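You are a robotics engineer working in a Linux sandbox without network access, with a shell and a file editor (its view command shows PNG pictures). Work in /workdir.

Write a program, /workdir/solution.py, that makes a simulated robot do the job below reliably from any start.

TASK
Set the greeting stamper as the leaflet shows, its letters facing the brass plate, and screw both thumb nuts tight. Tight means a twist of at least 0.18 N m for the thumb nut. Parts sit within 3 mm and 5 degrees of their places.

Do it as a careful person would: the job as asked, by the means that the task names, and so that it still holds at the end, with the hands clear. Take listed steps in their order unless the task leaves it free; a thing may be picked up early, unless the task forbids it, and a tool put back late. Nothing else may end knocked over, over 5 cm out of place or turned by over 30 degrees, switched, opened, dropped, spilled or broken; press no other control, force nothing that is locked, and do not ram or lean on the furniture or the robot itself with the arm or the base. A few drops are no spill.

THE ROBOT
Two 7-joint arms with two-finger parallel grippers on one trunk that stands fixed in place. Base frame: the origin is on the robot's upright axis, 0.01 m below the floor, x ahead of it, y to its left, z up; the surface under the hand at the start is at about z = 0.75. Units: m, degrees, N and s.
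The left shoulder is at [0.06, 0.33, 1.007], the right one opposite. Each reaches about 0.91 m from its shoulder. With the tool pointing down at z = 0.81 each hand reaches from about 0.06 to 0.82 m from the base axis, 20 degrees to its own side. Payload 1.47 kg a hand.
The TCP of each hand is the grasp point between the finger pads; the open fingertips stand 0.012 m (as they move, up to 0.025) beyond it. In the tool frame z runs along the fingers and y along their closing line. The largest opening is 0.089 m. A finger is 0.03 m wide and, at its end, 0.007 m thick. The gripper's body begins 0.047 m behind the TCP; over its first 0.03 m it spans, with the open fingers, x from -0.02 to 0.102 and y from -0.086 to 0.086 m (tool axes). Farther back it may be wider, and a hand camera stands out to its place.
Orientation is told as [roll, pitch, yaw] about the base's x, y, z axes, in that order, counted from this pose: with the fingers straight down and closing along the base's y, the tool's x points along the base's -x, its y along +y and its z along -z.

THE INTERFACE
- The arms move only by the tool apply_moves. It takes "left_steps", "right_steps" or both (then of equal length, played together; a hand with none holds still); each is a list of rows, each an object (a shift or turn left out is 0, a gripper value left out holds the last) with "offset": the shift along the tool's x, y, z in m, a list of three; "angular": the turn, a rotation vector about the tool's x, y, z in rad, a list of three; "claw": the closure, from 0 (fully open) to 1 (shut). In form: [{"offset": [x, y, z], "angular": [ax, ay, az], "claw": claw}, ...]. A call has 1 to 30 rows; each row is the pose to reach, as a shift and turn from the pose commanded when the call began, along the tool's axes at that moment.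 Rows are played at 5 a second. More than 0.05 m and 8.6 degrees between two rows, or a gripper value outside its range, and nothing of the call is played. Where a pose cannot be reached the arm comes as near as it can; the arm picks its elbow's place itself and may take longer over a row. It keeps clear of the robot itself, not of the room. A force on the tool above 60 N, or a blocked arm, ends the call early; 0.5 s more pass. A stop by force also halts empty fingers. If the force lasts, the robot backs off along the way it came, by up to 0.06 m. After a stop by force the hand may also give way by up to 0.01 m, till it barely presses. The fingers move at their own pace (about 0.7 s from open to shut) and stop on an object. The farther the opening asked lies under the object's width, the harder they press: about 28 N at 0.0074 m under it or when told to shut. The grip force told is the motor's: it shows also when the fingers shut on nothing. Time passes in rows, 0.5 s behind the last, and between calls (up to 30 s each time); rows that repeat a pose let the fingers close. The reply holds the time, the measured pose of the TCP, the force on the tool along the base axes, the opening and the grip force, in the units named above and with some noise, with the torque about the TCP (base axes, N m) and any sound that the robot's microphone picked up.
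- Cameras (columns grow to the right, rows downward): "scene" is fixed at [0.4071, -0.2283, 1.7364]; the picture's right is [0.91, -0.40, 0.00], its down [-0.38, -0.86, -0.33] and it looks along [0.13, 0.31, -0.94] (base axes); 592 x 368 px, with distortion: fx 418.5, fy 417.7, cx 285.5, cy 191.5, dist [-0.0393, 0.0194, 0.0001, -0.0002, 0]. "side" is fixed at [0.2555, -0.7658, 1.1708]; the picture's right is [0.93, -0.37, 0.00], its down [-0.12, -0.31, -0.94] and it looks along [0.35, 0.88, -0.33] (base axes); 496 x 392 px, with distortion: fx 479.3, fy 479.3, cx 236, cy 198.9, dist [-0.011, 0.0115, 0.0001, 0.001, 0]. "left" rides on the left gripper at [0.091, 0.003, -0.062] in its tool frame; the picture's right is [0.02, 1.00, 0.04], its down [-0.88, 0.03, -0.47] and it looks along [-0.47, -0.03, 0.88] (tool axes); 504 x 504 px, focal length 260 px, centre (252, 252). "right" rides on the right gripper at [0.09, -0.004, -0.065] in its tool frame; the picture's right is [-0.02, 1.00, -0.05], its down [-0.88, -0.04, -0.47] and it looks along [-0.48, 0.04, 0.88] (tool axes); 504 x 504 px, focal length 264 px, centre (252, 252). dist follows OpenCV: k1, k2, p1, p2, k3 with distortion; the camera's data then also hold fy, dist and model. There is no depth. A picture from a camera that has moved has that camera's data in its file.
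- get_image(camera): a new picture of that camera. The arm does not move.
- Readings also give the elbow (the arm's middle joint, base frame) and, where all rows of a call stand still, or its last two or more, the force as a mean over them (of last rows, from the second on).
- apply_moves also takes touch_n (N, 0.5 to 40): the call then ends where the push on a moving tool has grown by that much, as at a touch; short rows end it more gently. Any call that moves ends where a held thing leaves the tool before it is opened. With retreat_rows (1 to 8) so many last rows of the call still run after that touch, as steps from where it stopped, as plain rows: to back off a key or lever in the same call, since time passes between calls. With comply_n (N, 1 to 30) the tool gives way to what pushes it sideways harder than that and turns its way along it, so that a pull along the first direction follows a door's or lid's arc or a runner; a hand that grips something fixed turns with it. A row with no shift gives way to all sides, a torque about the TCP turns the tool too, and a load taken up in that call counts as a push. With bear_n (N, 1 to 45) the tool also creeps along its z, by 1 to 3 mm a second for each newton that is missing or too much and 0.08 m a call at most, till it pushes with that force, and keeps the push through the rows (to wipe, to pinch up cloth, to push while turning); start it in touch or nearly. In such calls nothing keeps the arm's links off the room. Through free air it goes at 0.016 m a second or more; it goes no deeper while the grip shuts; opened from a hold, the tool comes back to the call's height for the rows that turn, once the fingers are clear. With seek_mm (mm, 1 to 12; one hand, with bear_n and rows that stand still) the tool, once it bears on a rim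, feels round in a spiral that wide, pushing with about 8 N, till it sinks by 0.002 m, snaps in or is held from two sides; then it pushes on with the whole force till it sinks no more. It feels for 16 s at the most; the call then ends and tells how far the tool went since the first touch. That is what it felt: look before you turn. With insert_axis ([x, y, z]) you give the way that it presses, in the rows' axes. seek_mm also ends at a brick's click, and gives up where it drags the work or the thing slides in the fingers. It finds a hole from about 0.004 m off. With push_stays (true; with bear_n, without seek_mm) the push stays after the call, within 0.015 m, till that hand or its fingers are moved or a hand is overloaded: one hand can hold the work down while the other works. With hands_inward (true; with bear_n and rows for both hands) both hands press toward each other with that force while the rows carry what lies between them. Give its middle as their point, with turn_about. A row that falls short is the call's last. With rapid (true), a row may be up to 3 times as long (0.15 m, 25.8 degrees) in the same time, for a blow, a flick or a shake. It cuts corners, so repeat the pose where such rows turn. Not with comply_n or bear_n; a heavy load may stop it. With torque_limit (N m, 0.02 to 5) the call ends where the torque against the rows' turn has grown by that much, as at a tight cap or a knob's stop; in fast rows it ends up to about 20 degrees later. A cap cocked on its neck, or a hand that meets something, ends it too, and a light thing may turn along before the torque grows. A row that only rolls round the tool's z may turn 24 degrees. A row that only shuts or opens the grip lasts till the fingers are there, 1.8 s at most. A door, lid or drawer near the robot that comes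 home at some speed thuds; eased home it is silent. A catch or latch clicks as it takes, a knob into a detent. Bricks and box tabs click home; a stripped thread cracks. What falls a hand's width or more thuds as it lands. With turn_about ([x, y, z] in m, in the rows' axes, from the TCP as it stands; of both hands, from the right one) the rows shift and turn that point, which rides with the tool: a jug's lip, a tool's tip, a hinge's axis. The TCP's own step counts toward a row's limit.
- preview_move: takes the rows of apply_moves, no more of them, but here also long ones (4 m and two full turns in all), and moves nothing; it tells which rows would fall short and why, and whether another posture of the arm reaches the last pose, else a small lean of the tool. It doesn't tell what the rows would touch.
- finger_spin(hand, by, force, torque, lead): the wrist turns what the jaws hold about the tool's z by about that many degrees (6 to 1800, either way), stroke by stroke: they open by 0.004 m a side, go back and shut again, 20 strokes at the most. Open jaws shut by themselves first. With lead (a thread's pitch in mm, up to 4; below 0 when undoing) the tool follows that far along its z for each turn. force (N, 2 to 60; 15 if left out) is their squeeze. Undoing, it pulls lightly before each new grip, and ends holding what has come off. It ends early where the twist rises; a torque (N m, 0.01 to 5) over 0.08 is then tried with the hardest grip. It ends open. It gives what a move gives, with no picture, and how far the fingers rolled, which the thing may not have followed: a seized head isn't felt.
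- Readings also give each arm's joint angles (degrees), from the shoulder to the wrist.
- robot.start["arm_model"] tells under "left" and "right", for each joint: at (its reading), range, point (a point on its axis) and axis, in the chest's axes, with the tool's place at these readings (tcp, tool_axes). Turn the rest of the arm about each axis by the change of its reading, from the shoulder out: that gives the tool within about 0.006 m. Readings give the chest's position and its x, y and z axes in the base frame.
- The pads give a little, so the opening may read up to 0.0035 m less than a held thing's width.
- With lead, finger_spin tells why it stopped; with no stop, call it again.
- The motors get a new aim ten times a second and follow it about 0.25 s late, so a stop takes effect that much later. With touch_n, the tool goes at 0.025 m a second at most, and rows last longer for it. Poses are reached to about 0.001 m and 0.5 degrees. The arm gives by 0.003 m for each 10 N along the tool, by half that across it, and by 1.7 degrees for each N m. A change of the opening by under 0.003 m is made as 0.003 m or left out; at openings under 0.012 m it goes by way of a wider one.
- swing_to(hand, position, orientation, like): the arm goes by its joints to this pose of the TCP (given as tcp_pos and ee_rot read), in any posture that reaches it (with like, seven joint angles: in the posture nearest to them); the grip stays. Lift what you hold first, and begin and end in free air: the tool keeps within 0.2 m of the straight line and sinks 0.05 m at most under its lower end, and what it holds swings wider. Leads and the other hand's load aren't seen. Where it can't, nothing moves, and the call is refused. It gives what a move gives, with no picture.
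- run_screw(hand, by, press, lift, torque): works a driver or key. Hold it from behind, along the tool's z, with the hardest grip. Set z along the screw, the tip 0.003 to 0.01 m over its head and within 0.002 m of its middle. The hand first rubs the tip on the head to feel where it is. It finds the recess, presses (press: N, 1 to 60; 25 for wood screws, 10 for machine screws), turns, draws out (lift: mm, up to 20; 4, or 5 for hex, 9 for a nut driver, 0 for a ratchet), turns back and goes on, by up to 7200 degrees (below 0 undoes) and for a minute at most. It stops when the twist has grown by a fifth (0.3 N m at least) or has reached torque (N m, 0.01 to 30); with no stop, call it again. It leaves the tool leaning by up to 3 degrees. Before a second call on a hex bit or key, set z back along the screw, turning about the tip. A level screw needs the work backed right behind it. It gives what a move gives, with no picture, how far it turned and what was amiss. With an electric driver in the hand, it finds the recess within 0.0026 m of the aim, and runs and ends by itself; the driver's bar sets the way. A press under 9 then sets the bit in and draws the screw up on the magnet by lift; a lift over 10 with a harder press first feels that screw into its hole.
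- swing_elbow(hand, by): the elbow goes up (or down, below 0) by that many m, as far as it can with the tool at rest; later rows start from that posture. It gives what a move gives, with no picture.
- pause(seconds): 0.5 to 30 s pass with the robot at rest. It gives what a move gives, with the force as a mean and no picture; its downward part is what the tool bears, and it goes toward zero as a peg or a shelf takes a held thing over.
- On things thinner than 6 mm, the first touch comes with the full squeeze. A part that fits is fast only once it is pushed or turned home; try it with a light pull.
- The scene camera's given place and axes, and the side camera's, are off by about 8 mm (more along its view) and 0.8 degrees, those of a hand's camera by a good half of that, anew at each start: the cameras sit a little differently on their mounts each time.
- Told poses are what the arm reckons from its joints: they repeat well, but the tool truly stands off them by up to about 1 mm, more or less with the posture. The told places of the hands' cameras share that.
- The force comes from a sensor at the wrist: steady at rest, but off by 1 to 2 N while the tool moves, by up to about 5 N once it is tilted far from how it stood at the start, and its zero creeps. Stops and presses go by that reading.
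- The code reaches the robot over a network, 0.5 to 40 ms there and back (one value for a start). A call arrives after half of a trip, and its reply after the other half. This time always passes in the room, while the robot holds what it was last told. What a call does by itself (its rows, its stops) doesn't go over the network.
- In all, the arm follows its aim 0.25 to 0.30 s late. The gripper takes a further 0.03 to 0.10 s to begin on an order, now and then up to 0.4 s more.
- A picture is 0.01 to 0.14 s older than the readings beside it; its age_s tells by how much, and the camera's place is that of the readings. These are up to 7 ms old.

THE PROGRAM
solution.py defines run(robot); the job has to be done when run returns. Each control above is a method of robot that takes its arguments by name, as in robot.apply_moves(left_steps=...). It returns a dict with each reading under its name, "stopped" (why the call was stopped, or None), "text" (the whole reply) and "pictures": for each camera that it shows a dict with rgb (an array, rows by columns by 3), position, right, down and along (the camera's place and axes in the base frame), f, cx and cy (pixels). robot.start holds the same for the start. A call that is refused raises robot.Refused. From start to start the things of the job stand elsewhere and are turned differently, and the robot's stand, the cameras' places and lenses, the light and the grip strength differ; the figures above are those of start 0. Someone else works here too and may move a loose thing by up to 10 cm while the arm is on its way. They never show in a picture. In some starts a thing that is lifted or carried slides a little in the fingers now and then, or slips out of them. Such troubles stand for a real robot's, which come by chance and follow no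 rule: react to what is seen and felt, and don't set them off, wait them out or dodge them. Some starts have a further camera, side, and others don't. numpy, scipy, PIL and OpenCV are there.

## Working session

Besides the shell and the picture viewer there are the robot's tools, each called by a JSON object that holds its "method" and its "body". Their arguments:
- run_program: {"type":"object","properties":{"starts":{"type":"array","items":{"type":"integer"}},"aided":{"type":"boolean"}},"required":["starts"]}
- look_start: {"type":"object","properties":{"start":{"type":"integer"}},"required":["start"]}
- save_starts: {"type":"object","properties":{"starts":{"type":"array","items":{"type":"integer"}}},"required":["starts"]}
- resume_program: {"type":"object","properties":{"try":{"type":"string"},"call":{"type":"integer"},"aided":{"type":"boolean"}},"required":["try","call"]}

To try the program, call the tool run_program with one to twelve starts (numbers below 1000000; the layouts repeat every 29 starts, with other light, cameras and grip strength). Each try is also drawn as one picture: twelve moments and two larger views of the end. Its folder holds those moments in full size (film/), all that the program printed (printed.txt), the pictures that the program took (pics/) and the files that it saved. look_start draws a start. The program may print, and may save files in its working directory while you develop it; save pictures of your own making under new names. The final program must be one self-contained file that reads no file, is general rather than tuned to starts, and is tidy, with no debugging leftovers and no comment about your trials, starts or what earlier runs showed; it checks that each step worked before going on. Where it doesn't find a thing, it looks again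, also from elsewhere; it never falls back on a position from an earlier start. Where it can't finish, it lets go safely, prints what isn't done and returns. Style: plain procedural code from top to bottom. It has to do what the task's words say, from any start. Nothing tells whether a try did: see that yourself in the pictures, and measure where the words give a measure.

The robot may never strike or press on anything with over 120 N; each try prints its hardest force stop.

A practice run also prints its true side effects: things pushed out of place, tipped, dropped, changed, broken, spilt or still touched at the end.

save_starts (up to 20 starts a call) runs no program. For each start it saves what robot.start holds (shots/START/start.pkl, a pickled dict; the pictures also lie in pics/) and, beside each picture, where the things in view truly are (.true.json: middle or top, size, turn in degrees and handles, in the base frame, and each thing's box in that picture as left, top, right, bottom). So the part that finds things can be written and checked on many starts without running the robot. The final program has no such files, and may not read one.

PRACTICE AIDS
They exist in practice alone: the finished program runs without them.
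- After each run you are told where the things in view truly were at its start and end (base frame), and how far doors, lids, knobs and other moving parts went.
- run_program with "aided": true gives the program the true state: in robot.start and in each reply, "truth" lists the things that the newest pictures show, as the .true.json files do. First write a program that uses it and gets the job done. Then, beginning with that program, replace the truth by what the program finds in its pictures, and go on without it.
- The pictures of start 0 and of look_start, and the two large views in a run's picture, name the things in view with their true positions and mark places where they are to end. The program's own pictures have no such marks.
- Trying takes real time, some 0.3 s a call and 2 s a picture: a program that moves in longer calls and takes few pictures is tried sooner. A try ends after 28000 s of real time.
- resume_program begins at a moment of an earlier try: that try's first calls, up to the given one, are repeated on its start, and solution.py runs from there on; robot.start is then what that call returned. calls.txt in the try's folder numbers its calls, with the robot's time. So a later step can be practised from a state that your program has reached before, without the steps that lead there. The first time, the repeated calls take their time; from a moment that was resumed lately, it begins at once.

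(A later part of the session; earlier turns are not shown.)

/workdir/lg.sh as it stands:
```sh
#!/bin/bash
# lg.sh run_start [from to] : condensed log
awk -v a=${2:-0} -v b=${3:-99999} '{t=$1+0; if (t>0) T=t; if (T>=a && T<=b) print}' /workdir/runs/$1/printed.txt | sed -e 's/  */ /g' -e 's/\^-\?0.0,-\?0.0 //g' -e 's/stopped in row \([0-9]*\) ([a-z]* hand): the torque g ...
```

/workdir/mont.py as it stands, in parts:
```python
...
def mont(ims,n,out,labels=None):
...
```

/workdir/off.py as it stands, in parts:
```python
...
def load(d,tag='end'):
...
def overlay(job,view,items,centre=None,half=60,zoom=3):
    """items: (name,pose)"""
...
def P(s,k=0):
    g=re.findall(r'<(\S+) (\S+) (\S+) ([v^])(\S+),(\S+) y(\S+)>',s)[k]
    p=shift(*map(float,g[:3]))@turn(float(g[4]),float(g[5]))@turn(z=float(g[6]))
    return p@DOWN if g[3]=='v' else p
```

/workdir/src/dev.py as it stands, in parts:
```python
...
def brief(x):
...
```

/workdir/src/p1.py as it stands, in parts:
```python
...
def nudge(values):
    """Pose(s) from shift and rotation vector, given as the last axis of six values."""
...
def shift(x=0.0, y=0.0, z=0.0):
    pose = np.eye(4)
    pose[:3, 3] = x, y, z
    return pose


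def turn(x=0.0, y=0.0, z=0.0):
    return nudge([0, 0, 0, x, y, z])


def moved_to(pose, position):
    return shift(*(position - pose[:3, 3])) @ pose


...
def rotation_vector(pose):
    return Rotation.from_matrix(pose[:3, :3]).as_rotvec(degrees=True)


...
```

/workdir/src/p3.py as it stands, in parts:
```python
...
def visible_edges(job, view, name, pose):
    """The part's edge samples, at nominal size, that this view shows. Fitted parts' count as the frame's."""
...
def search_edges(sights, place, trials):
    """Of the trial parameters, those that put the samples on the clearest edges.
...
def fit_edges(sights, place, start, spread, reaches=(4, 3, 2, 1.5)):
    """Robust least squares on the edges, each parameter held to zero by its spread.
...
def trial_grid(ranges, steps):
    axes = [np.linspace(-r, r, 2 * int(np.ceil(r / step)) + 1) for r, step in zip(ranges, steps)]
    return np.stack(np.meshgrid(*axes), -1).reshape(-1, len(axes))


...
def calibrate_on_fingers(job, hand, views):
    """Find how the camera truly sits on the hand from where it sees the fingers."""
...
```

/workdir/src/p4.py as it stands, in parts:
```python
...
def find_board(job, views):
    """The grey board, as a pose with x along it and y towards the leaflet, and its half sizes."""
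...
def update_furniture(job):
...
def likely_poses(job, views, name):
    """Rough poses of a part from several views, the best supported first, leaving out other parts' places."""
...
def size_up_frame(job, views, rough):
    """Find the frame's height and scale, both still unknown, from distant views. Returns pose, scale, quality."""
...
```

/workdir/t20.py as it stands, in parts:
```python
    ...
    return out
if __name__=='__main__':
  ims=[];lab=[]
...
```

```bash
cd /workdir && cat src/p6.py; cat off.py; cat src/dev.py src/x2.py
```

```text
# ---------------------------------------------------------------- the job

def begin(robot):
    start = robot.start
    job = {"robot": robot, "reply": start, "scale": 1.0, "board_top": 750.0, "parts": {}, "fitted": {}, "held": {},
           "grey": {hand: np.full(3, 115.0) for hand in SIDE}, "finger_sights": {}, "told_camera": {}, "shoulder": {},
           "examined": set(), "tried": {}, "twists": dict.fromkeys(NUTS, 0.0)}
    job["aim"] = {hand: tool_pose(job, hand) for hand in SIDE}
    for hand in SIDE:
        picture = robot.get_image(camera=hand)["pictures"][hand]
        job["told_camera"][hand] = inv(job["aim"][hand]) @ told_camera(picture)
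        job["shoulder"][hand] = 1000 * (np.array(start["chest position"]) + start["arm_model"][hand]["point"][0])
    job["camera"] = dict(job["told_camera"])
    update_furniture(job)
    return job


def study_table(job):
    """Calibrate the cameras and find the board, the frame, the leaflet and, roughly, the loose parts."""
    views = []
    for hand in SIDE:
        park(job, hand)
        seen = survey(job, hand)
        set_opening(job, hand, 0)
        shut = take_view(job, hand)
        set_opening(job, hand, FULL_OPENING)
        if not calibrate_on_fingers(job, hand, seen + [shut]):
            return False
        views += seen
    if not find_board(job, views):
        return False
    job["parts"], job["scale"] = {}, 1.0
    for rough in likely_poses(job, views, "frame")[:4]:
        pose, scale, quality = size_up_frame(job, views, rough)
        if quality > 0.6:
            job["parts"]["frame"], job["scale"], job["board_top"] = pose, scale, pose[2, 3]
            break
    if "frame" not in job["parts"] or not find_board(job, views) or not find_leaflet(job, views):
        return False
    update_furniture(job)
    note_loose_parts(job, views)
    return True


def study_frame(job):
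    """Look all round the frame with each hand that reaches it, to refine the cameras' seats and the parts' scale."""
    middle = middle_of(job, "frame", job["parts"]["frame"])
    pose = None
    for hand in sorted(SIDE, key=lambda hand: hand == nearer_hand(job, middle)):
        for views in views_around(job, middle, 100, [hand]):
            pose = calibrate_on_frame(job, hand, views, job["parts"]["frame"]) if len(views) == 3 else None
    if pose is not None:
        job["parts"]["frame"], job["board_top"] = pose, pose[2, 3]
        update_furniture(job)
    return pose is not None


def find_plate(job):
    """Tell on which long side of the frame the brass plate is, and turn the frame's axes to match."""
    pose = job["parts"]["frame"]
    views = [view for side in (-1, 1) for view in view_facing(job, pose[:3, 3], side * pose[:3, 1], 85)]
    if len(views) < 2 or not refit_frame(job, views):
        return False
    poses = [job["parts"]["frame"] @ turn(z=yaw) for yaw in (0, 180)]
    scores = [plate_score(job, views, pose) for pose in poses]
    put(job, "frame", poses[np.argmax(scores)])
    return np.ptp(scores) > 0.08


def confirm_frame(job):
    """Make sure of the frame's pose, seeking it anew if it has been moved."""
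    frame = job["parts"]["frame"]
    views = view_facing(job, frame[:3, 3], -frame[:3, 1], 130)
    return refit_frame(job, views, 10) or (locate(job, "frame") and find_plate(job))


def stretch_to(job, frame):
    """How far from the nearer shoulder the farthest of the frame's pockets and studs lies."""
    seats = apply(frame, [(x * job["scale"], 0, 0) for x in POCKETS + STUDS])
    return np.min([norm((seats - job["shoulder"][hand])[:, :2], axis=1) for hand in SIDE], 0).max()


def slide_frame(job, target):
    """Grip the frame's base and slide it to the target, or part of the way. True if it is found there afterwards."""
    frame = job["parts"]["frame"]
    grips = [frame_grip(job, *way) for way in itertools.product((0, 180), range(-76, 77, 38), range(-45, 46, 15))]
    options = sorted(free_grips(job, "frame", frame, grips), key=lambda option: option[0])
    solids = other_solids(job, "frame", *job["fitted"]) + job["furniture"]
    way, swing = (target - frame)[:3, 3], bearing((inv(frame) @ target)[:3, 0])
    count = 2 + int(max(norm(way) / 3, abs(swing) / 2))
    route = [shift(*way * t) @ frame @ turn(z=swing * t) for t in np.linspace(0, 1, count)]
    for length, (_, hand, grip, width) in itertools.product((count, count // 2 + 1, count // 4 + 1), options):
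        if all(room_for(job, hand, pose @ grip, width, solids) for pose in route[length - 1::-4]):
            if pick(job, hand, "frame", grip, width):
                lifted = shift(z=1) @ job["aim"][hand] @ inv(frame @ grip)
                poses = [lifted @ pose @ grip for pose in route[:length]]
                play(job, hand, poses + [shift(z=-1) @ poses[-1]], touch_n=15)
                let_go(job, hand)
            break
    return confirm_frame(job)


def shift_frame(job, away_from=None):
    """Slide the frame along a free way to where it is in easy reach, and away from a part if one is named."""
    frame = job["parts"]["frame"]
    outline = surface_points(solids_of(job, "frame", frame)[:1], 9)
    solids = other_solids(job, "frame", *job["fitted"])
    shunned = solids_of(job, away_from, job["parts"][away_from]) if away_from else []
    ways = sorted(trial_grid((160, 160, 0), (8, 8, 1)), key=lambda way: (
        norm(way) + 3 * max(stretch_to(job, shift(*way) @ frame), 688) - 4 * clearance(outline + way, shunned)))
    for way in ways:
        if (board_margin(job, outline + way).min() > 0
                and all(clearance(outline + way * t, solids) > 12 * t for t in (1, 0.6, 0.3))):
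            return slide_frame(job, shift(*way) @ frame)
    return False


def draw_nearer(job):
    """Bring the frame to where the hands can work upright all over it."""
    for _ in range(4):
        if stretch_to(job, job["parts"]["frame"]) < 702 or not shift_frame(job):
            return


def make_room(job, name):
    """Move the nearest part that can be moved away from one that no hand can get at."""
    outline = surface_points(solids_of(job, name, job["parts"][name]), 9)
    gaps = {other: clearance(outline, solids_of(job, other, pose)) for other, pose in job["parts"].items()
            if other != name and other not in job["fitted"]}
    for other in sorted((other for other in gaps if gaps[other] < 35), key=gaps.get):
        if other == "frame":
            if confirm_frame(job) and shift_frame(job, name):
                return
        elif locate(job, other):
            plan = choose_grip(job, other, np.eye(4), straight=False)
            if plan:
                job["examined"].discard(other)
                if pick(job, plan[0], other, *plan[1:]):
                    rise(job, plan[0], 25)
                    set_aside(job, plan[0], np.eye(4))
                locate(job, other)
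                return


def centre_frame(job):
    """Slide the frame to lie crosswise before the robot, so that each hand has one end to itself."""
    for _ in range(5):
        frame = job["parts"]["frame"]
        places = [shift(x, 0, frame[2, 3]) @ turn(z=np.copysign(90, frame[1, 0])) for x in range(600, 700, 5)]
        target = max(places, key=lambda pose: min(board_margin(job, apply(pose, [(-100, 0, 0), (100, 0, 0)])).min(), 50))
        distance, angle = apart(frame, target)
        if distance < 20 and angle < 10:
            return True
        if not slide_frame(job, target):
            return False
    return False


def read_order(job):
    for hand, pose in leaflet_viewpoints(job):
        for view in look_from(job, hand, pose):
            order = read_leaflet(job, view)
            if order:
                return order
    return None


def fit_in(job, name, seat):
    """Bring a part to its seat, regrasping on the way as need be. True once it is seen there."""
    rim = FRAME_TOP + BLOCK_SEAT if name in BLOCKS else STUD_TOP
    for _ in range(20):
        if name not in job["examined"] and not locate(job, name):
            return False
        if is_seated(job, name, seat):
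            return True
        job["examined"].discard(name)
        draw_nearer(job)
        plan = choose_grip(job, name, seat)
        if plan is None:
            make_room(job, name)
        if plan is None or not pick(job, plan[0], name, *plan[1:]):
            continue
        hand = plan[0]
        if rise(job, hand, 25) or not insert(job, hand, seat, rim * job["scale"] - seat[2, 3]):
            set_aside(job, hand, seat)
            continue
        if name in NUTS:
            start_thread(job, hand)
        let_go(job, hand)
        if is_seated(job, name, seat, [hand]):
            return True
        confirm_frame(job)
    return False


def tighten_nuts(job, nuts):
    """Tighten the nuts in turn until both hold. One alone would tip the cover up, so the other is run down near it first."""
    for _ in range(4):
        if turns_left(job, nuts[0]) > 1.7 and centre_frame(job):
            screw_down(job, nuts[0], turns_left(job, nuts[0]) - 1.1)
            is_seated(job, nuts[0], job["fitted"][nuts[0]])
    for count, name in enumerate(nuts[::-1] * 4):
        if (count < 4 or job["twists"][name] < TIGHT + 0.02) and centre_frame(job):
            job["twists"][name] = max(job["twists"][name], screw_down(job, name, max(turns_left(job, name), 0) + 3))
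    return min(job["twists"].values()) >= TIGHT


def assemble(job):
    """Do the job step by step. Returns what could not be done, or None."""
    if not any(study_table(job) and study_frame(job) and find_plate(job) for _ in range(3)):
        return "the frame and its brass plate were not found"
    order = read_order(job)
    if not order:
        return "the leaflet could not be read"
    for name in sorted(set(job["parts"]) - {"frame"}, key=lambda name: job["parts"][name][1, 3]):
        locate(job, name)
    seats = [(x, 0, BLOCK_SEAT) for x in POCKETS] + [(0, 0, COVER_SEAT)]
    for name, seat in zip(order + ["cover"], seats):
        if not fit_in(job, name, shift(*np.array(seat) * job["scale"])):
            return f"the {name} is not in its place"
    nuts = sorted(NUTS, key=lambda name: job["parts"].get(name, DOWN)[1, 3] * job["parts"]["frame"][1, 0])
    for name, x in zip(nuts, STUDS):
        if not fit_in(job, name, shift(x * job["scale"], 0, THREAD_START * job["scale"])):
            return f"the {name} is not on its stud"
    if not tighten_nuts(job, nuts):
        return "the nuts are not both tight"
    for name in NUTS:
        if not is_seated(job, name, job["fitted"][name]) or turns_left(job, name) > 2:
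            return f"the {name} was not seen to sit on the cover"
    return None


def run(robot):
    job = begin(robot)
    try:
        undone = assemble(job)
    except robot.Refused as refusal:
        undone = f"a move was refused ({refusal})"
    for hand in sorted(SIDE, key=lambda hand: held_by(job, hand) == "frame"):
        if held_by(job, hand) in ("frame", *job["fitted"]):
            let_go(job, hand)
        elif held_by(job, hand):
            set_aside(job, hand, np.eye(4))
        park(job, hand)
    if undone:
        print(f"Not done: {undone}. In place: {', '.join(job['fitted']) or 'nothing'}.")
    else:
        print("The stamper is set. The nuts bore {:.2f} and {:.2f} N m.".format(*job["twists"].values()))


"""offline helpers: job,views = load('runs/008_start7')"""
exec(''.join(open(f'/workdir/src/p{i}.py').read() for i in (1,2,3,4,5,'5b',6)))
exec(open('/workdir/src/dev.py').read().split('def traced')[0])
import glob,os,sys
from PIL import Image
from mont import mont
def load(d,tag='end'):
    job=pickle.load(open(f'{d}/{tag}.pkl','rb'))
    V=pickle.load(open(f'{d}/end.pkl','rb'))['views']
    f=[x for x in glob.glob(d+'/pics/*.png') if not os.path.basename(x).startswith('000')]
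    f=sorted(f,key=lambda x:int(os.path.basename(x).split('_')[0]))
    import json
    pos=[np.array(json.load(open(x[:-4]+'.json'))['position'])*1000 for x in f];g=[];k=0
    for v in V:
        c=(v['tool']@job['told_camera'][v['hand']])[:3,3]
        while norm(pos[k]-c)>0.15: k+=1
        g.append(f[k]);k+=1
    f=g
    class L:
        def __getitem__(s,n):
            v=V[n-1]
            if 'image' not in v: v['rgb']=np.array(Image.open(f[n-1]).convert('RGB'));v['image']=cv2.GaussianBlur(v['rgb'].astype('f4'),(0,0),0.7);v['file']=f[n-1]
            return v
        def __len__(s): return len(V)
    return job,L()
def overlay(job,view,items,centre=None,half=60,zoom=3):
    """items: (name,pose)"""
    c=project(job,view,np.array([middle_of(job,*items[0]) if centre is None else centre]))[0]
    M=np.array([[zoom,0,zoom*(half-c[0])],[0,zoom,zoom*(half-c[1])]],float)
    im=cv2.warpAffine(view['rgb'][...,::-1].copy(),M,(int(2*half*zoom),)*2,flags=cv2.INTER_CUBIC)
    for (n,p),col in zip(items,[(0,255,0),(255,0,255),(0,255,255),(255,255,0)]):
        e=visible_edges(job,view,n,p)
        if len(e):
            for q in project(job,view,apply(p,e[:,:3]*job['scale']))@M[:,:2].T+M[:,2]: cv2.circle(im,tuple(int(round(x*8)) for x in q),6,col,-1,cv2.LINE_AA,3)
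    return im

import re
def P(s,k=0):
    g=re.findall(r'<(\S+) (\S+) (\S+) ([v^])(\S+),(\S+) y(\S+)>',s)[k]
    p=shift(*map(float,g[:3]))@turn(float(g[4]),float(g[5]))@turn(z=float(g[6]))
    return p@DOWN if g[3]=='v' else p
# ---- dev hooks
import re,sys,pickle,time,base64,zlib
np.set_printoptions(precision=2,suppress=True,linewidth=200)
DEV={'depth':0,'pics':0}
def brief(x):
    if isinstance(x,dict): return 'view%d'%x.get('n',-1) if 'image' in x else ''
    if isinstance(x,np.ndarray) and x.shape==(4,4):
        if x[2,2]<-0.3: l,y=lean_and_yaw(x@DOWN); t='v'
        else: l,y=lean_and_yaw(x); t='^'
        return '<%.1f %.1f %.1f %s%.1f,%.1f y%.1f>'%(*x[:3,3],t,l[0],l[1],y)
    if isinstance(x,(list,tuple)): return '('+' '.join(brief(y) for y in x[:7])+')'
    if isinstance(x,(float,np.floating)): return '%.2f'%x
    return str(x)[:90]
def traced(name,nargs):
    f=globals()[name]
    def g(*a,**k):
        DEV['depth']+=1;t=time.process_time()
        try: r=f(*a,**k)
        finally: DEV['depth']-=1
        job=a[0]
        if name=='fit_part' and sys._getframe(1).f_code.co_name=='refined': return r
        print('%4.0f'%job['reply'].get('clock',0)+' '*(1+DEV['depth'])+name,' '.join(brief(x) for x in a[1:1+nargs]),'->',brief(r),'[%.0fs]'%(time.process_time()-t) if time.process_time()-t>2 else '',EXTRA.get(name,lambda *a:'')(*a),flush=True)
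        return r
    globals()[name]=g
EXTRA={'stroke':lambda job,hand,s,g:'%.0f '%g+brief(tool_pose(job,hand))+str(job['reply'][hand+'_force'])+str(job['reply'][hand+'_moment']),
 'creep':lambda job,hand,*a:brief(tool_pose(job,hand))+str(job['reply'][hand+'_force']),
 'check_hold':lambda job,hand,*a:brief(job['held'][hand][1])+' w%.1f'%opening_of(job,hand),
 'pick':lambda job,hand,*a:brief(job['held'].get(hand))+' w%.1f'%opening_of(job,hand),
 'examine':lambda job,name,*a:brief(job['parts'].get(name)),
 'calibrate_on_frame':lambda job,*a:'%.4f'%job['scale']}
for n_,k_ in dict(study_table=0,spin_nut=3,screw_down=2,slide_frame=1,confirm_frame=0,calibrate_on_frame=1,find_plate=0,plate_score=0,read_order=0,examine=2,locate=1,choose_grip=1,pick=2,creep=2,fit_any_pose=2,check_hold=0,fit_part=2,set_aside=1,make_room=1,insert=1,is_seated=2,fit_in=1).items():
    if n_ in globals(): traced(n_,k_)
_tv=take_view
def take_view(job,hand):
    v=_tv(job,hand);DEV['pics']+=1;v['n']=DEV['pics'];DEV.setdefault('views',[]).append({k:x for k,x in v.items() if k!='image'});return v
_play=play
def play(job,hand,poses,opening=None,**o):
    r=_play(job,hand,poses,opening,**o)
    if 'seek_mm' in o: print('   feel_in ->',''.join(re.findall(r'first touch: (\[.*?\])',job['reply']['text'])).replace(' ','').replace('0.0','.'),(r or '')[25:90])
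    elif r and 'as much as was asked' not in r: print('   STOP',hand,r[:150],brief(poses[-1]),brief(tool_pose(job,hand)),job['reply'][hand+'_joint angles'])
    for k in job['reply']:
        if 'sound' in k or 'heard' in k: print('   SOUND',job['reply'][k])
    return r
def checkpoint(job,tag):
    J={k:v for k,v in job.items() if k not in('robot','finger_sights')};J['reply']={k:v for k,v in J['reply'].items() if k!='pictures'};J['views']=DEV.get('views')
    pickle.dump(J,open(tag+'.pkl','wb'));print('CHECKPOINT',tag,job['reply'].get('clock'))
def restore(robot,blob):
    job=pickle.loads(zlib.decompress(base64.b64decode(blob)));job['robot']=robot;job['reply']=robot.pause(seconds=0.5);return job
def tell(job,hand,pic=True):
    r=job['reply']
    print('  ',r['clock'],brief(tool_pose(job,hand)),'F',r[hand+'_force'],'M',r[hand+'_moment'],'w',r[hand+'_width'],r[hand+'_finger_force'],'j7',r[hand+'_joint angles'][6],'|',' / '.join(l for l in r['text'].split('\n') if not l.startswith(('left_','right_','chest','clock','truth')) and 'allow a turn' not in l)[:400])
    if pic:
        T=job['robot'].get_image(camera=hand).get('truth',[])
        print('     ',[(t['name'][-5:],t['centre'],t['yaw'],t.get('tilt')) for t in T if t['name'] in('stamper frame','thumb nut','stamper cover')])
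_run=run;_begin=begin;_fit=fit_in;_stroke=stroke
def begin(robot):
    DEV['job']=_begin(robot);return DEV['job']
def fit_in(job,name,seat):
    checkpoint(job,name.split()[0]);return _fit(job,name,seat)
_ro=read_order
def read_order(job):
    job['order']=job.get('order') or _ro(job);return job['order']
_tn=tighten_nuts
def tighten_nuts(job,nuts):
    checkpoint(job,'nuts');return _tn(job,sorted(nuts,key=lambda n:job['fitted'][n][0,3]))
def stroke(job,hand,start,goal,step,**o):
    r=_stroke(job,hand,start,goal,step,**o)
    if step<10: print('~%.0f'%(100*job['reply'][hand+'_moment'][2]),end=' ')
    return r
def run(robot):
    try: _run(robot)
    finally: checkpoint(DEV['job'],'end')
```

```bash
cd /workdir && ls runs/052_start6 runs/052_start6/pics | head -80; W=200 ./lg.sh 052_start6 0 2000 | head -120
```

```text
runs/052_start6:
calls.txt
end.pkl
film
film.png
pics
printed.txt
solution.py

runs/052_start6/pics:
000_left.json
000_left.png
000_right.json
000_right.png
000_scene.json
000_scene.png
000_side.json
000_side.png
001_left.json
001_left.png
002_right.json
002_right.png
011_left.json
011_left.png
014_left.json
014_left.png
018_left.json
018_left.png
021_left.json
021_left.png
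025_left.json
025_left.png
031_right.json
031_right.png
035_right.json
035_right.png
038_right.json
038_right.png
042_right.json
042_right.png
045_right.json
045_right.png
051_right.json
051_right.png
055_right.json
055_right.png
059_right.json
059_right.png
067_left.json
067_left.png
071_left.json
071_left.png
075_left.json
075_left.png
079_left.json
079_left.png
083_left.json
083_left.png
089_left.json
089_left.png
092_left.json
092_left.png
096_left.json
096_left.png
099_left.json
099_left.png
103_left.json
103_left.png
109_right.json
109_right.png
112_right.json
112_right.png
116_right.json
116_right.png
119_right.json
119_right.png
122_right.json
122_right.png
128_left.json
128_left.png
 50 study_table -> True [18s] 
 82 calibrate_on_frame right -> None 1.0292
 106 calibrate_on_frame left -> <585.0 96.5 736.1 y76.2> 1.0553
 118 fit_part (view17 view18) frame -> (<585.7 95.8 737.4 y76.1> 0.59) 
 118 plate_score -> 0.07 
 118 plate_score -> 0.05 
 118 find_plate -> False 
 164 study_table -> False [15s] 
 221 study_table -> True [18s] 
 253 calibrate_on_frame right -> None 1.0296
 277 calibrate_on_frame left -> <585.0 96.3 737.2 y76.2> 1.0499
 289 fit_part (view45 view46) frame -> (<584.9 95.7 738.5 y76.1> 0.54) 
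 289 plate_score -> 0.10 
 289 plate_score -> 0.03 
 289 find_plate -> False 
Not done: the frame and its brass plate were not found. In place: nothing.
CHECKPOINT end 294.1
```

```bash
cd /workdir && cat shots/6/pics/*scene*.true.json | head -c 2500; cat > t24.py <<'E'
from off import *
job,V=load('runs/052_start6')
fr=P('<585.7 95.8 737.4 ^0,0 y76.1>')
job['scale']=1.055
ims=[overlay(job,V[n],[('frame',fr)],half=200,zoom=1.5) for n in range(11,19)]
mont(ims[:6],3,'v/a.png',[str(n) for n in range(11,17)])
mont(ims[6:],2,'v/b.png',['17','18'])
E
python t24.py
```

```text
{"time_s": 0.0, "things": [{"name": "stamper frame", "centre": [0.583, 0.095, 0.768], "size": [0.192, 0.047, 0.051], "yaw": 76.0, "tilt": 0, "foot_top_z": [0.742, 0.793], "box": [223, 193, 314, 228]}, {"name": "red type block", "centre": [0.374, -0.105, 0.752], "size": [0.022, 0.029, 0.031], "yaw": -59.0, "tilt": 0, "foot_top_z": [0.736, 0.768], "box": [387, 254, 405, 271]}, {"name": "orange type block", "centre": [0.528, -0.039, 0.758], "size": [0.022, 0.029, 0.031], "yaw": -6.0, "tilt": 0, "foot_top_z": [0.742, 0.773], "box": [328, 201, 345, 216]}, {"name": "green type block", "centre": [0.484, 0.046, 0.758], "size": [0.022, 0.029, 0.031], "yaw": -75.0, "tilt": 0, "foot_top_z": [0.742, 0.773], "box": [299, 233, 317, 252]}, {"name": "purple type block", "centre": [0.624, 0.256, 0.758], "size": [0.022, 0.029, 0.031], "yaw": 109.0, "tilt": 0, "foot_top_z": [0.742, 0.773], "box": [181, 212, 200, 229]}, {"name": "blue type block", "centre": [0.483, -0.098, 0.758], "size": [0.022, 0.029, 0.031], "yaw": -83.0, "tilt": 0, "foot_top_z": [0.742, 0.773], "box": [362, 208, 379, 225]}, {"name": "stamper cover", "centre": [0.681, 0.032, 0.771], "size": [0.192, 0.031, 0.057], "yaw": -69.0, "tilt": 0, "foot_top_z":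 [0.742, 0.799], "box": [244, 130, 312, 194]}, {"name": "thumb nut", "centre": [0.667, -0.115, 0.749], "size": [0.027, 0.027, 0.013], "yaw": -46.0, "tilt": 0, "foot_top_z": [0.742, 0.755], "box": [335, 135, 347, 148]}, {"name": "thumb nut", "centre": [0.569, -0.316, 0.749], "size": [0.027, 0.027, 0.013], "yaw": -128.0, "tilt": 0, "foot_top_z": [0.742, 0.755], "box": [433, 141, 446, 153]}, {"name": "stamper parts board", "centre": [0.622, 0.008, 0.739], "size": [0.74, 0.294, 0.006], "yaw": -92.0, "tilt": 0, "foot_top_z": [0.736, 0.742], "box": [120, 75, 468, 283]}]}
```

View /workdir/v/a.png

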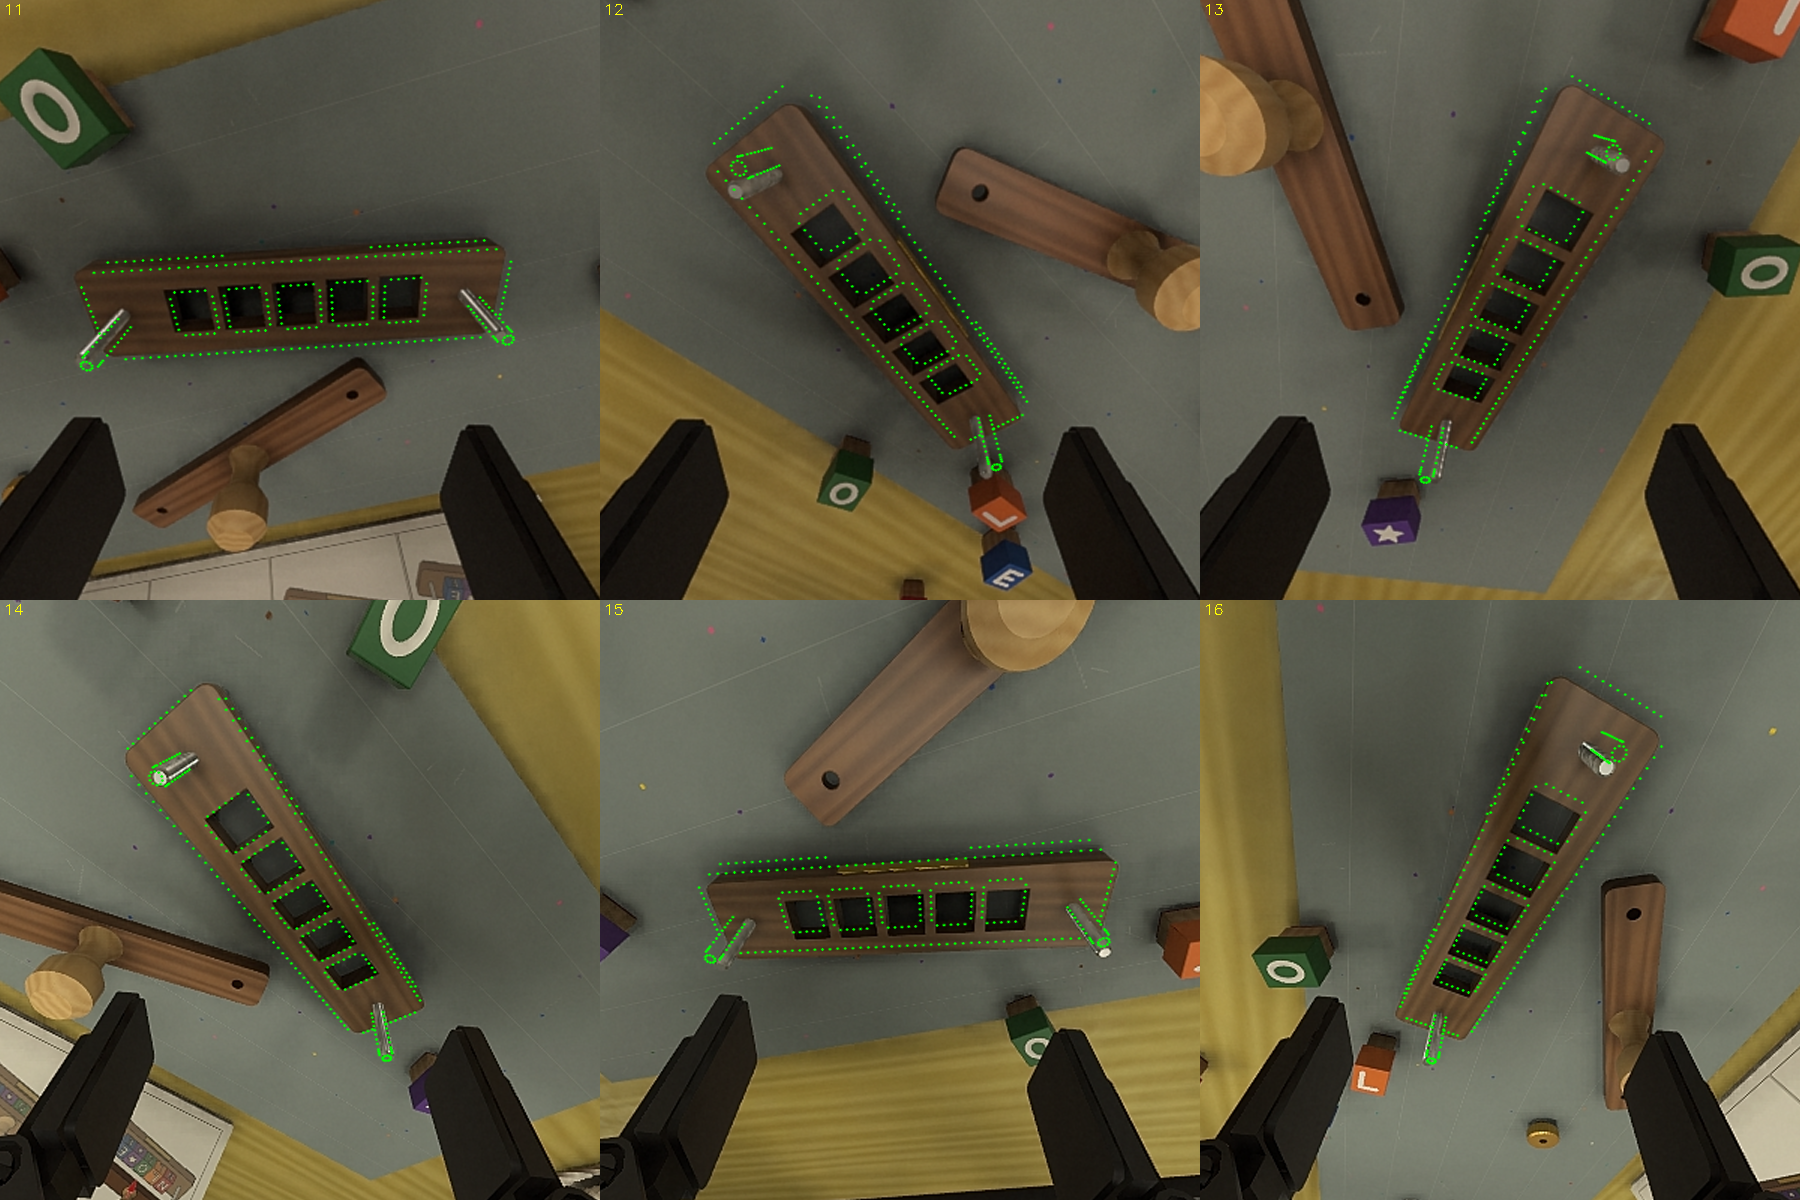

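```bash
cd /workdir && cat > t24.py <<'E'
from off import *
import time
def replay(d):
    job,V=load(d)
    job.update(camera=dict(job['told_camera']),finger_sights={},parts={},fitted={},held={},scale=1.0,board_top=750.0)
    job.pop('board',0);job.pop('leaflet',0);update_furniture(job)
    views=[]
    for hand,ns in (('left',range(1,6)),('right',range(6,11))):
        vs=[V[n] for n in ns]
        assert all(v['hand']==hand for v in vs)
        ok=calibrate_on_fingers(job,hand,vs)
        c=job['camera'][hand]@inv(job['told_camera'][hand])
        print(hand,ok,c[:3,3],rotation_vector(c))
        views+=vs[:4]
    print(find_board(job,views))
    for rough in likely_poses(job,views,'frame')[:4]:
        pose,scale,q=size_up_frame(job,views,rough)
        print(brief(rough),brief(pose),scale,q)
        if q>0.6:
            job["parts"]["frame"], job["scale"], job["board_top"] = pose, scale, pose[2, 3]
            break
    return job,V,views
if __name__=='__main__':
    job,V,views=replay('runs/052_start6')
    fr=job['parts']['frame']
    mont([overlay(job,v,[('frame',fr)],half=100,zoom=2.2) for v in views],4,'v/a.png',[str(v['n']) for v in views])
    mont([overlay(job,V[n],[('frame',fr)],half=200,zoom=1.5) for n in range(11,17)],3,'v/b.png',[str(n) for n in range(11,17)])
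E
python t24.py
```

```text
left True [ 4.38 -7.95 -1.15] [-0.    0.04 -0.01]
right True [-2.34  2.16  5.57] [-0.44  0.23 -0.18]
True
<580.0 94.0 750.0 ^-0.0,0.0 y75.0> <585.3 95.0 739.6 ^-0.0,-0.0 y75.9> 1.0292405733066956 0.6341991341991342
```

View /workdir/v/a.png

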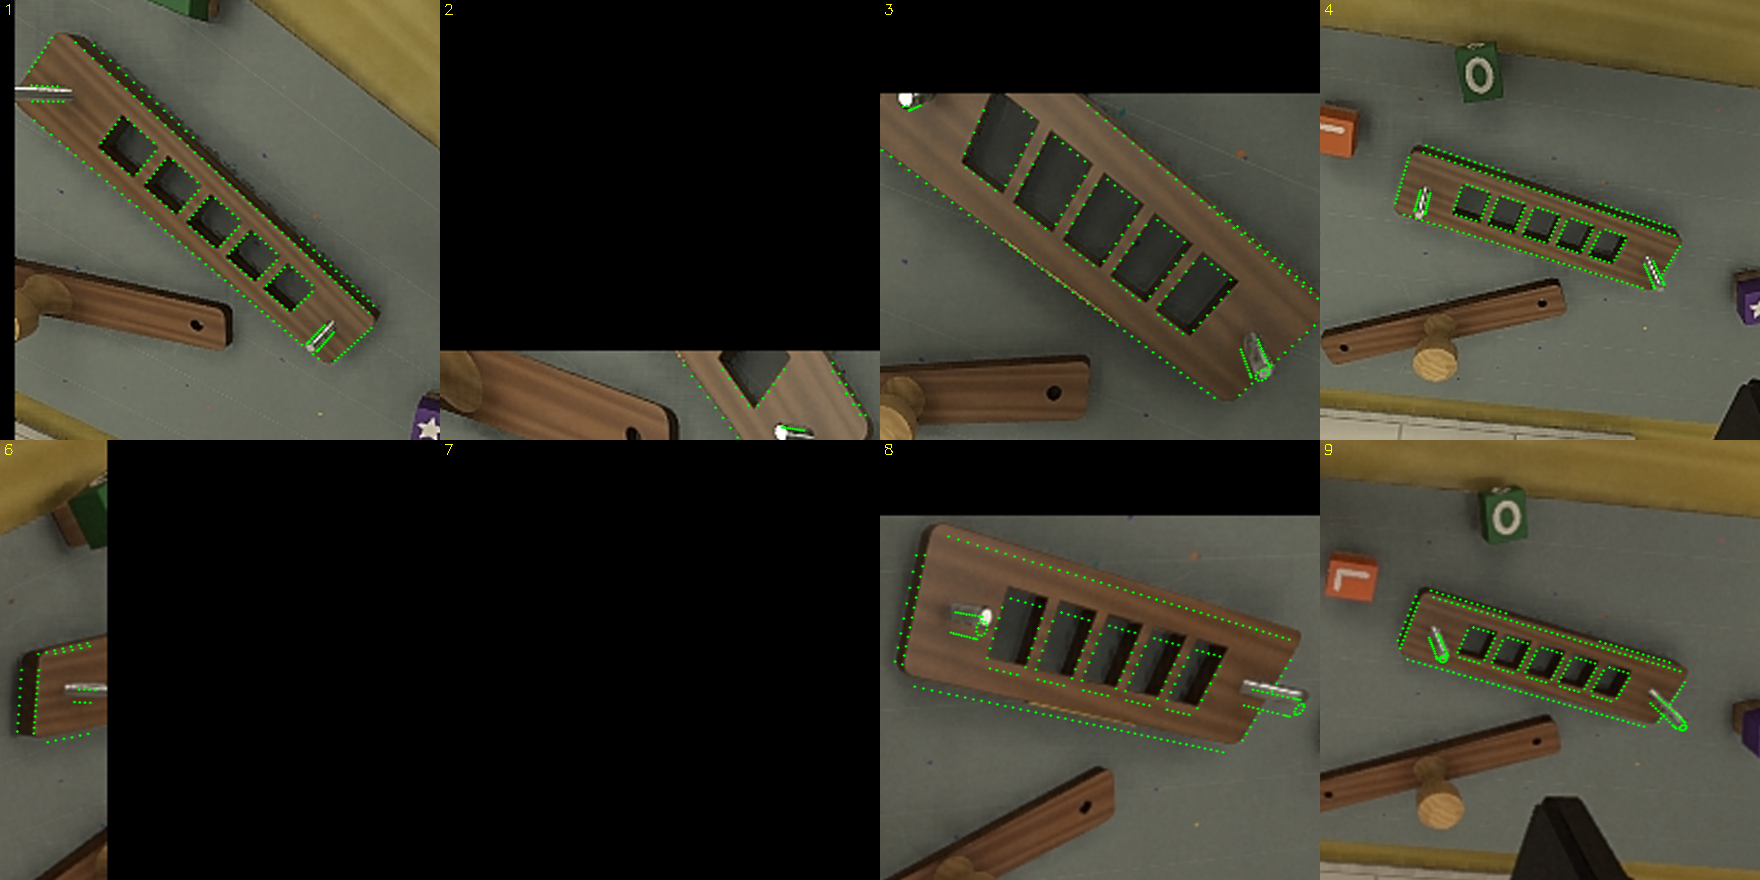

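```bash
cd /workdir && ls -d runs/*/end.pkl | sed 's/runs.//;s/.end.pkl//' | tr '\n' ' '; cat > t25.py <<'E'
from t24 import *
import json,io,contextlib
def truth(n):
    T=json.load(open(glob.glob(f'shots/{n}/pics/*scene*.true.json')[0]))['things']
    t=[x for x in T if x['name']=='stamper frame'][0]
    return np.r_[np.array(t['centre'][:2])*1000,t['foot_top_z'][0]*1000,t['size'][0]*1000/188*100]
def cal2(job, hand, views, pose, search=True):
    fingers, seat = job["finger_sights"][hand], job["camera"][hand]
    sights = [(view, visible_edges(job, view, "frame", pose)) for view in views]
    sights = [(view, samples) for view, samples in sights if len(samples) > 120]
    def place(stack):
        from_tool = inv(nudge(stack[:, :6]) @ seat)
        frame = shift(*pose[:3, 3]) @ nudge(stack[:, 6:12]) @ moved_to(pose, np.zeros(3))
        frame[:, :3, :3] *= job["scale"] * (1 + stack[:, 12, None, None] / 100)
        return [from_tool @ inv(view["tool"]) @ frame for view, _ in sights] + [from_tool] * len(fingers)
    spread = np.array([0.2, 0.2, 0.2, 0.2, 0.6, 0.2, 5, 5, 9, 0.1, 0.1, 3, 5])
    v0=np.zeros(13)
    if search:
        trials = trial_grid((0,0,0,0,1.5,0,6,6,8,0,0,0,3),(1,1,1,1,0.5,1,1.5,1.5,2,1,1,1,1.5))
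        v0=search_edges([(view, samples[::3]) for view, samples in sights], place, trials)
    values, quality = fit_edges(sights + fingers, place, v0, spread, (3, 3, 2, 2, 1.5))
    print('    ',hand,'q%.2f'%quality,'pitch %.2f'%values[4],v0[[4,6,7,8,12]],end='')
    if quality < 0.6 or len(sights) < 3:
        print(); return None
    job["camera"][hand] = nudge(values[:6]) @ seat
    job["scale"] *= 1 + values[12] / 100
    return shift(*pose[:3, 3] + values[6:9]) @ turn(z=values[11]) @ moved_to(pose, np.zeros(3))
if __name__=='__main__':
  for d in sys.argv[1:]:
    n=int(d.split('start')[1]);T=truth(n)
    with contextlib.redirect_stdout(io.StringIO()) as o: job,V,views=replay('runs/'+d)
    fr=job['parts']['frame']
    print(d,'far err',np.r_[fr[:3,3],100*job['scale']]-T,'q',o.getvalue().split()[-1][:4])
    for search in (False,True):
        J=dict(job,camera=dict(job['camera']))
        for k in (11,14):
            vs=[V[k+i] for i in range(3)]
            if len({v['hand'] for v in vs})>1 or (k==14 and vs[0]['hand']==V[11]['hand']): continue
            t=time.time();p=cal2(J,vs[0]['hand'],vs,fr,search)
            if p is not None: print(' err',np.r_[p[:3,3],100*J['scale']]-T,'%.1fs'%(time.time()-t))
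E
python t25.py 052_start6 052_start8 052_start2 052_start4
```

```text
008_start7 009_start7 010_start7 011_start7 012_start7 013_start7 014_start7 015_start7 016_start7 017_start7 018_start7 019_start7 020_start7 021_start7 022_start0 022_start12 022_start26 022_start3 023_start1 023_start12 023_start15 023_start22 023_start26 023_start27 024_start12 025_start12 026_start26 027_start15 029_start1 029_start15 035_start10 035_start12 035_start15 035_start16 035_start20 035_start26 041_start16 042_start12 043_start12 044_start12 051_start10 052_start2 052_start4 052_start5 052_start6 052_start8 052_start9 052_start6 far err [ 2.31 -0.01 -2.4   0.8 ] q 0.63
     right q0.48 pitch -0.06 [0. 0. 0. 0. 0.]
     left q0.67 pitch 0.46 [0. 0. 0. 0. 0.] err [ 2.02  1.52 -5.93  3.4 ] 0.0s
     right q0.84 pitch 0.15 [ 1.  -4.5  0.   0.   0. ] err [-1.92  0.24  0.2  -0.5 ] 1.1s
     left q0.91 pitch 0.19 [ 0. -3.  0.  4.  0.] err [-0.13 -0.64  0.82 -0.27] 1.0sTraceback (most recent call last):
  File "/workdir/t25.py", line 32, in <module>
    fr=job['parts']['frame']
       ~~~~~~~~~~~~^^^^^^^^^
KeyError: 'frame'
```

```bash
cd /workdir && W=200 ./lg.sh 052_start8 0 200 | head -20; python - <<'E'
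from t24 import *
job,V,views=replay('runs/052_start8')
E
grep -H "study_table\|calibrate_on_frame" runs/02[2-9]*/printed.txt runs/0[3-5]*/printed.txt | cut -c6-150 | sed 's/printed.txt//'
```

```text
 50 study_table -> False [18s] 
 111 study_table -> True [23s] 
 148 calibrate_on_frame right -> None 1.0707
 173 calibrate_on_frame left -> None 1.0707
left True [ 1.21 -1.61 -0.23] [ 0.21  0.03 -0.37]
right True [ 0.85 -3.25  1.04] [0.16 0.08 0.14]
True
<620.0 26.0 750.0 ^-0.0,0.0 y75.0> <625.4 31.7 744.4 ^-0.0,0.0 y76.6> 1.0633142870942094 0.5681818181818182
<772.0 136.0 750.0 ^-0.0,0.0 y75.0> <773.1 124.0 741.7 ^0.0,0.0 y76.8> 0.8792297601827138 0.43510928961748635
<628.0 50.0 750.0 ^-0.0,0.0 y75.0> <629.7 33.2 738.6 ^0.0,-0.0 y74.4> 1.0796964961016229 0.48367346938775513
<688.0 92.0 750.0 ^-0.0,0.0 y160.0> <704.0 87.5 742.8 ^0.0,0.0 y156.4> 0.9216848162705458 0.22151898734177214
022_start0/:  49 study_table  -> True [18s] 
022_start0/:  82 calibrate_on_frame right -> <674.4 196.8 756.7 ^0.0,-0.0 y175.6>  1.0563
022_start0/: 106 calibrate_on_frame left -> <674.9 196.9 756.5 ^0.0,-0.0 y175.6>  1.0574
022_start12/:  48 study_table  -> True [18s] 
022_start12/:  81 calibrate_on_frame right -> <663.9 65.8 749.1 ^-0.0,-0.0 y71.5>  1.0249
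022_start12/: 106 calibrate_on_frame left -> <664.0 65.8 749.8 ^-0.0,-0.0 y71.5>  1.0218
022_start26/:  49 study_table  -> True [19s] 
022_start26/:  82 calibrate_on_frame right -> <637.5 138.0 740.8 ^0.0,0.0 y125.2>  0.9473
022_start26/: 107 calibrate_on_frame left -> <638.3 137.6 740.5 ^0.0,0.0 y125.5>  0.9499
022_start3/:  49 study_table  -> True [19s] 
022_start3/:  83 calibrate_on_frame right -> <743.1 117.4 737.2 ^-0.0,-0.0 y62.6>  0.9911
022_start3/: 108 calibrate_on_frame left -> <743.3 117.0 738.4 ^-0.0,-0.0 y62.7>  0.9863
023_start1/:  49 study_table  -> True [18s] 
023_start1/:  80 calibrate_on_frame right -> <663.7 1.0 751.7 ^0.0,-0.0 y95.9>  1.0261
023_start1/: 106 calibrate_on_frame left -> <664.2 1.2 751.8 ^0.0,-0.0 y95.9>  1.0268
023_start12/:  50 study_table  -> True [17s] 
023_start12/:  81 calibrate_on_frame right -> <663.8 65.8 749.2 ^-0.0,-0.0 y71.5>  1.0233
023_start12/: 106 calibrate_on_frame left -> <664.0 65.7 750.0 ^-0.0,-0.0 y71.5>  1.0208
023_start15/:  48 study_table  -> True [16s] 
023_start15/:  84 calibrate_on_frame left -> <596.7 -112.6 738.4 ^-0.0,0.0 y84.9>  0.9520
023_start15/: 108 calibrate_on_frame right -> <596.0 -112.4 737.4 ^-0.0,0.0 y84.9>  0.9540
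023_start22/:  49 study_table  -> True [17s] 
023_start22/:  81 calibrate_on_frame right -> <709.4 191.2 755.5 ^0.0,-0.0 y86.2>  1.0637
023_start22/: 107 calibrate_on_frame left -> <708.4 191.8 755.2 ^0.0,-0.0 y86.3>  1.0594
023_start26/:  49 study_table  -> True [17s] 
023_start26/:  81 calibrate_on_frame right -> <637.4 138.0 741.0 ^0.0,0.0 y125.2>  0.9472
023_start26/: 106 calibrate_on_frame left -> <638.3 137.7 741.0 ^0.0,0.0 y125.4>  0.9466
023_start27/:  49 study_table  -> True [17s] 
023_start27/:  81 calibrate_on_frame right -> <693.8 45.8 754.1 ^-0.0,0.0 y74.8>  0.9414
023_start27/: 106 calibrate_on_frame left -> <694.3 46.6 753.7 ^-0.0,0.0 y74.9>  0.9370
029_start1/:  49 study_table  -> True [17s] 
029_start1/:  80 calibrate_on_frame right -> <663.7 1.0 751.4 ^0.0,-0.0 y95.9>  1.0274
029_start1/: 105 calibrate_on_frame left -> <664.1 1.2 751.8 ^0.0,-0.0 y95.9>  1.0264
029_start15/:  48 study_table  -> True [15s] 
029_start15/:  83 calibrate_on_frame left -> <596.6 -112.3 738.4 ^-0.0,-0.0 y84.8>  0.9519
029_start15/: 107 calibrate_on_frame right -> <595.9 -112.4 738.4 ^-0.0,-0.0 y84.9>  0.9494
035_start10/:  49 study_table  -> True [19s] 
035_start10/:  86 calibrate_on_frame left -> <672.5 -45.1 748.9 ^-0.0,-0.0 y150.8>  0.9642
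035_start10/: 111 calibrate_on_frame right -> <673.0 -45.7 749.9 ^-0.0,-0.0 y150.8>  0.9608
035_start12/:  49 study_table  -> True [18s] 
035_start12/:  81 calibrate_on_frame right -> <663.7 65.7 749.4 ^-0.0,0.0 y71.5>  1.0230
035_start12/: 106 calibrate_on_frame left -> <664.0 65.7 750.0 ^-0.0,0.0 y71.5>  1.0207
035_start15/:  48 study_table  -> True [19s] 
035_start15/:  86 calibrate_on_frame left -> <596.7 -112.4 738.5 ^-0.0,-0.0 y84.8>  0.9515
035_start15/: 111 calibrate_on_frame right -> <595.9 -112.4 737.8 ^-0.0,-0.0 y84.9>  0.9519
035_start16/:  50 study_table  -> True [17s] 
035_start16/:  81 calibrate_on_frame right -> <589.2 153.4 737.5 ^0.0,-0.0 y111.6>  1.0157
035_start16/: 105 calibrate_on_frame left -> <590.3 153.9 738.6 ^0.0,-0.0 y111.7>  1.0142
035_start20/:  49 study_table  -> True [19s] 
035_start20/:  82 calibrate_on_frame right -> <584.1 105.1 738.7 ^-0.0,-0.0 y99.3>  0.9343
035_start20/: 106 calibrate_on_frame left -> <584.2 105.1 738.3 ^-0.0,-0.0 y99.3>  0.9344
035_start26/:  49 study_table  -> True [19s] 
035_start26/:  83 calibrate_on_frame right -> <637.3 138.0 741.1 ^0.0,0.0 y125.2>  0.9467
035_start26/: 108 calibrate_on_frame left -> <638.4 137.7 741.1 ^0.0,0.0 y125.5>  0.9479
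052_start2/:  50 study_table  -> True [18s] 
052_start2/:  81 calibrate_on_frame right -> <674.3 52.9 750.4 ^0.0,-0.0 y84.6>  1.0528
052_start2/: 107 calibrate_on_frame left -> <673.7 53.1 750.3 ^0.0,-0.0 y84.5>  1.0504
052_start4/:  50 study_table  -> True [17s] 
052_start4/:  82 calibrate_on_frame right -> <694.4 174.5 755.1 ^-0.0,-0.0 y96.3>  0.9916
052_start4/: 108 calibrate_on_frame left -> <694.4 174.6 755.3 ^-0.0,-0.0 y96.5>  0.9932
052_start5/:  48 study_table  -> True [18s] 
052_start5/:  82 calibrate_on_frame right -> <645.8 165.7 742.7 ^0.0,-0.0 y97.2>  0.9846
052_start5/: 106 calibrate_on_frame left -> <645.5 166.3 742.4 ^0.0,-0.0 y97.0>  0.9899
052_start6/:  50 study_table  -> True [18s] 
052_start6/:  82 calibrate_on_frame right -> None  1.0292
052_start6/: 106 calibrate_on_frame left -> <585.0 96.5 736.1 ^-0.0,-0.0 y76.2>  1.0553
052_start6/: 164 study_table  -> False [15s] 
052_start6/: 221 study_table  -> True [18s] 
052_start6/: 253 calibrate_on_frame right -> None  1.0296
052_start6/: 277 calibrate_on_frame left -> <585.0 96.3 737.2 ^-0.0,-0.0 y76.2>  1.0499
052_start8/:  50 study_table  -> False [18s] 
052_start8/: 111 study_table  -> True [23s] 
052_start8/: 148 calibrate_on_frame right -> None  1.0707
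052_start8/: 173 calibrate_on_frame left -> None  1.0707
052_start8/: 222 study_table  -> True [17s] 
052_start8/: 253 calibrate_on_frame right -> <621.4 31.4 747.7 ^0.0,-0.0 y75.8>  1.0512
052_start8/: 278 calibrate_on_frame left -> <623.5 32.8 747.0 ^0.0,-0.0 y76.0>  1.0635
052_start9/:  49 study_table  -> True [18s] 
052_start9/:  82 calibrate_on_frame right -> <642.2 116.1 737.6 ^0.0,-0.0 y118.7>  0.9292
052_start9/: 107 calibrate_on_frame left -> <643.1 115.8 737.2 ^0.0,-0.0 y118.9>  0.9333
```

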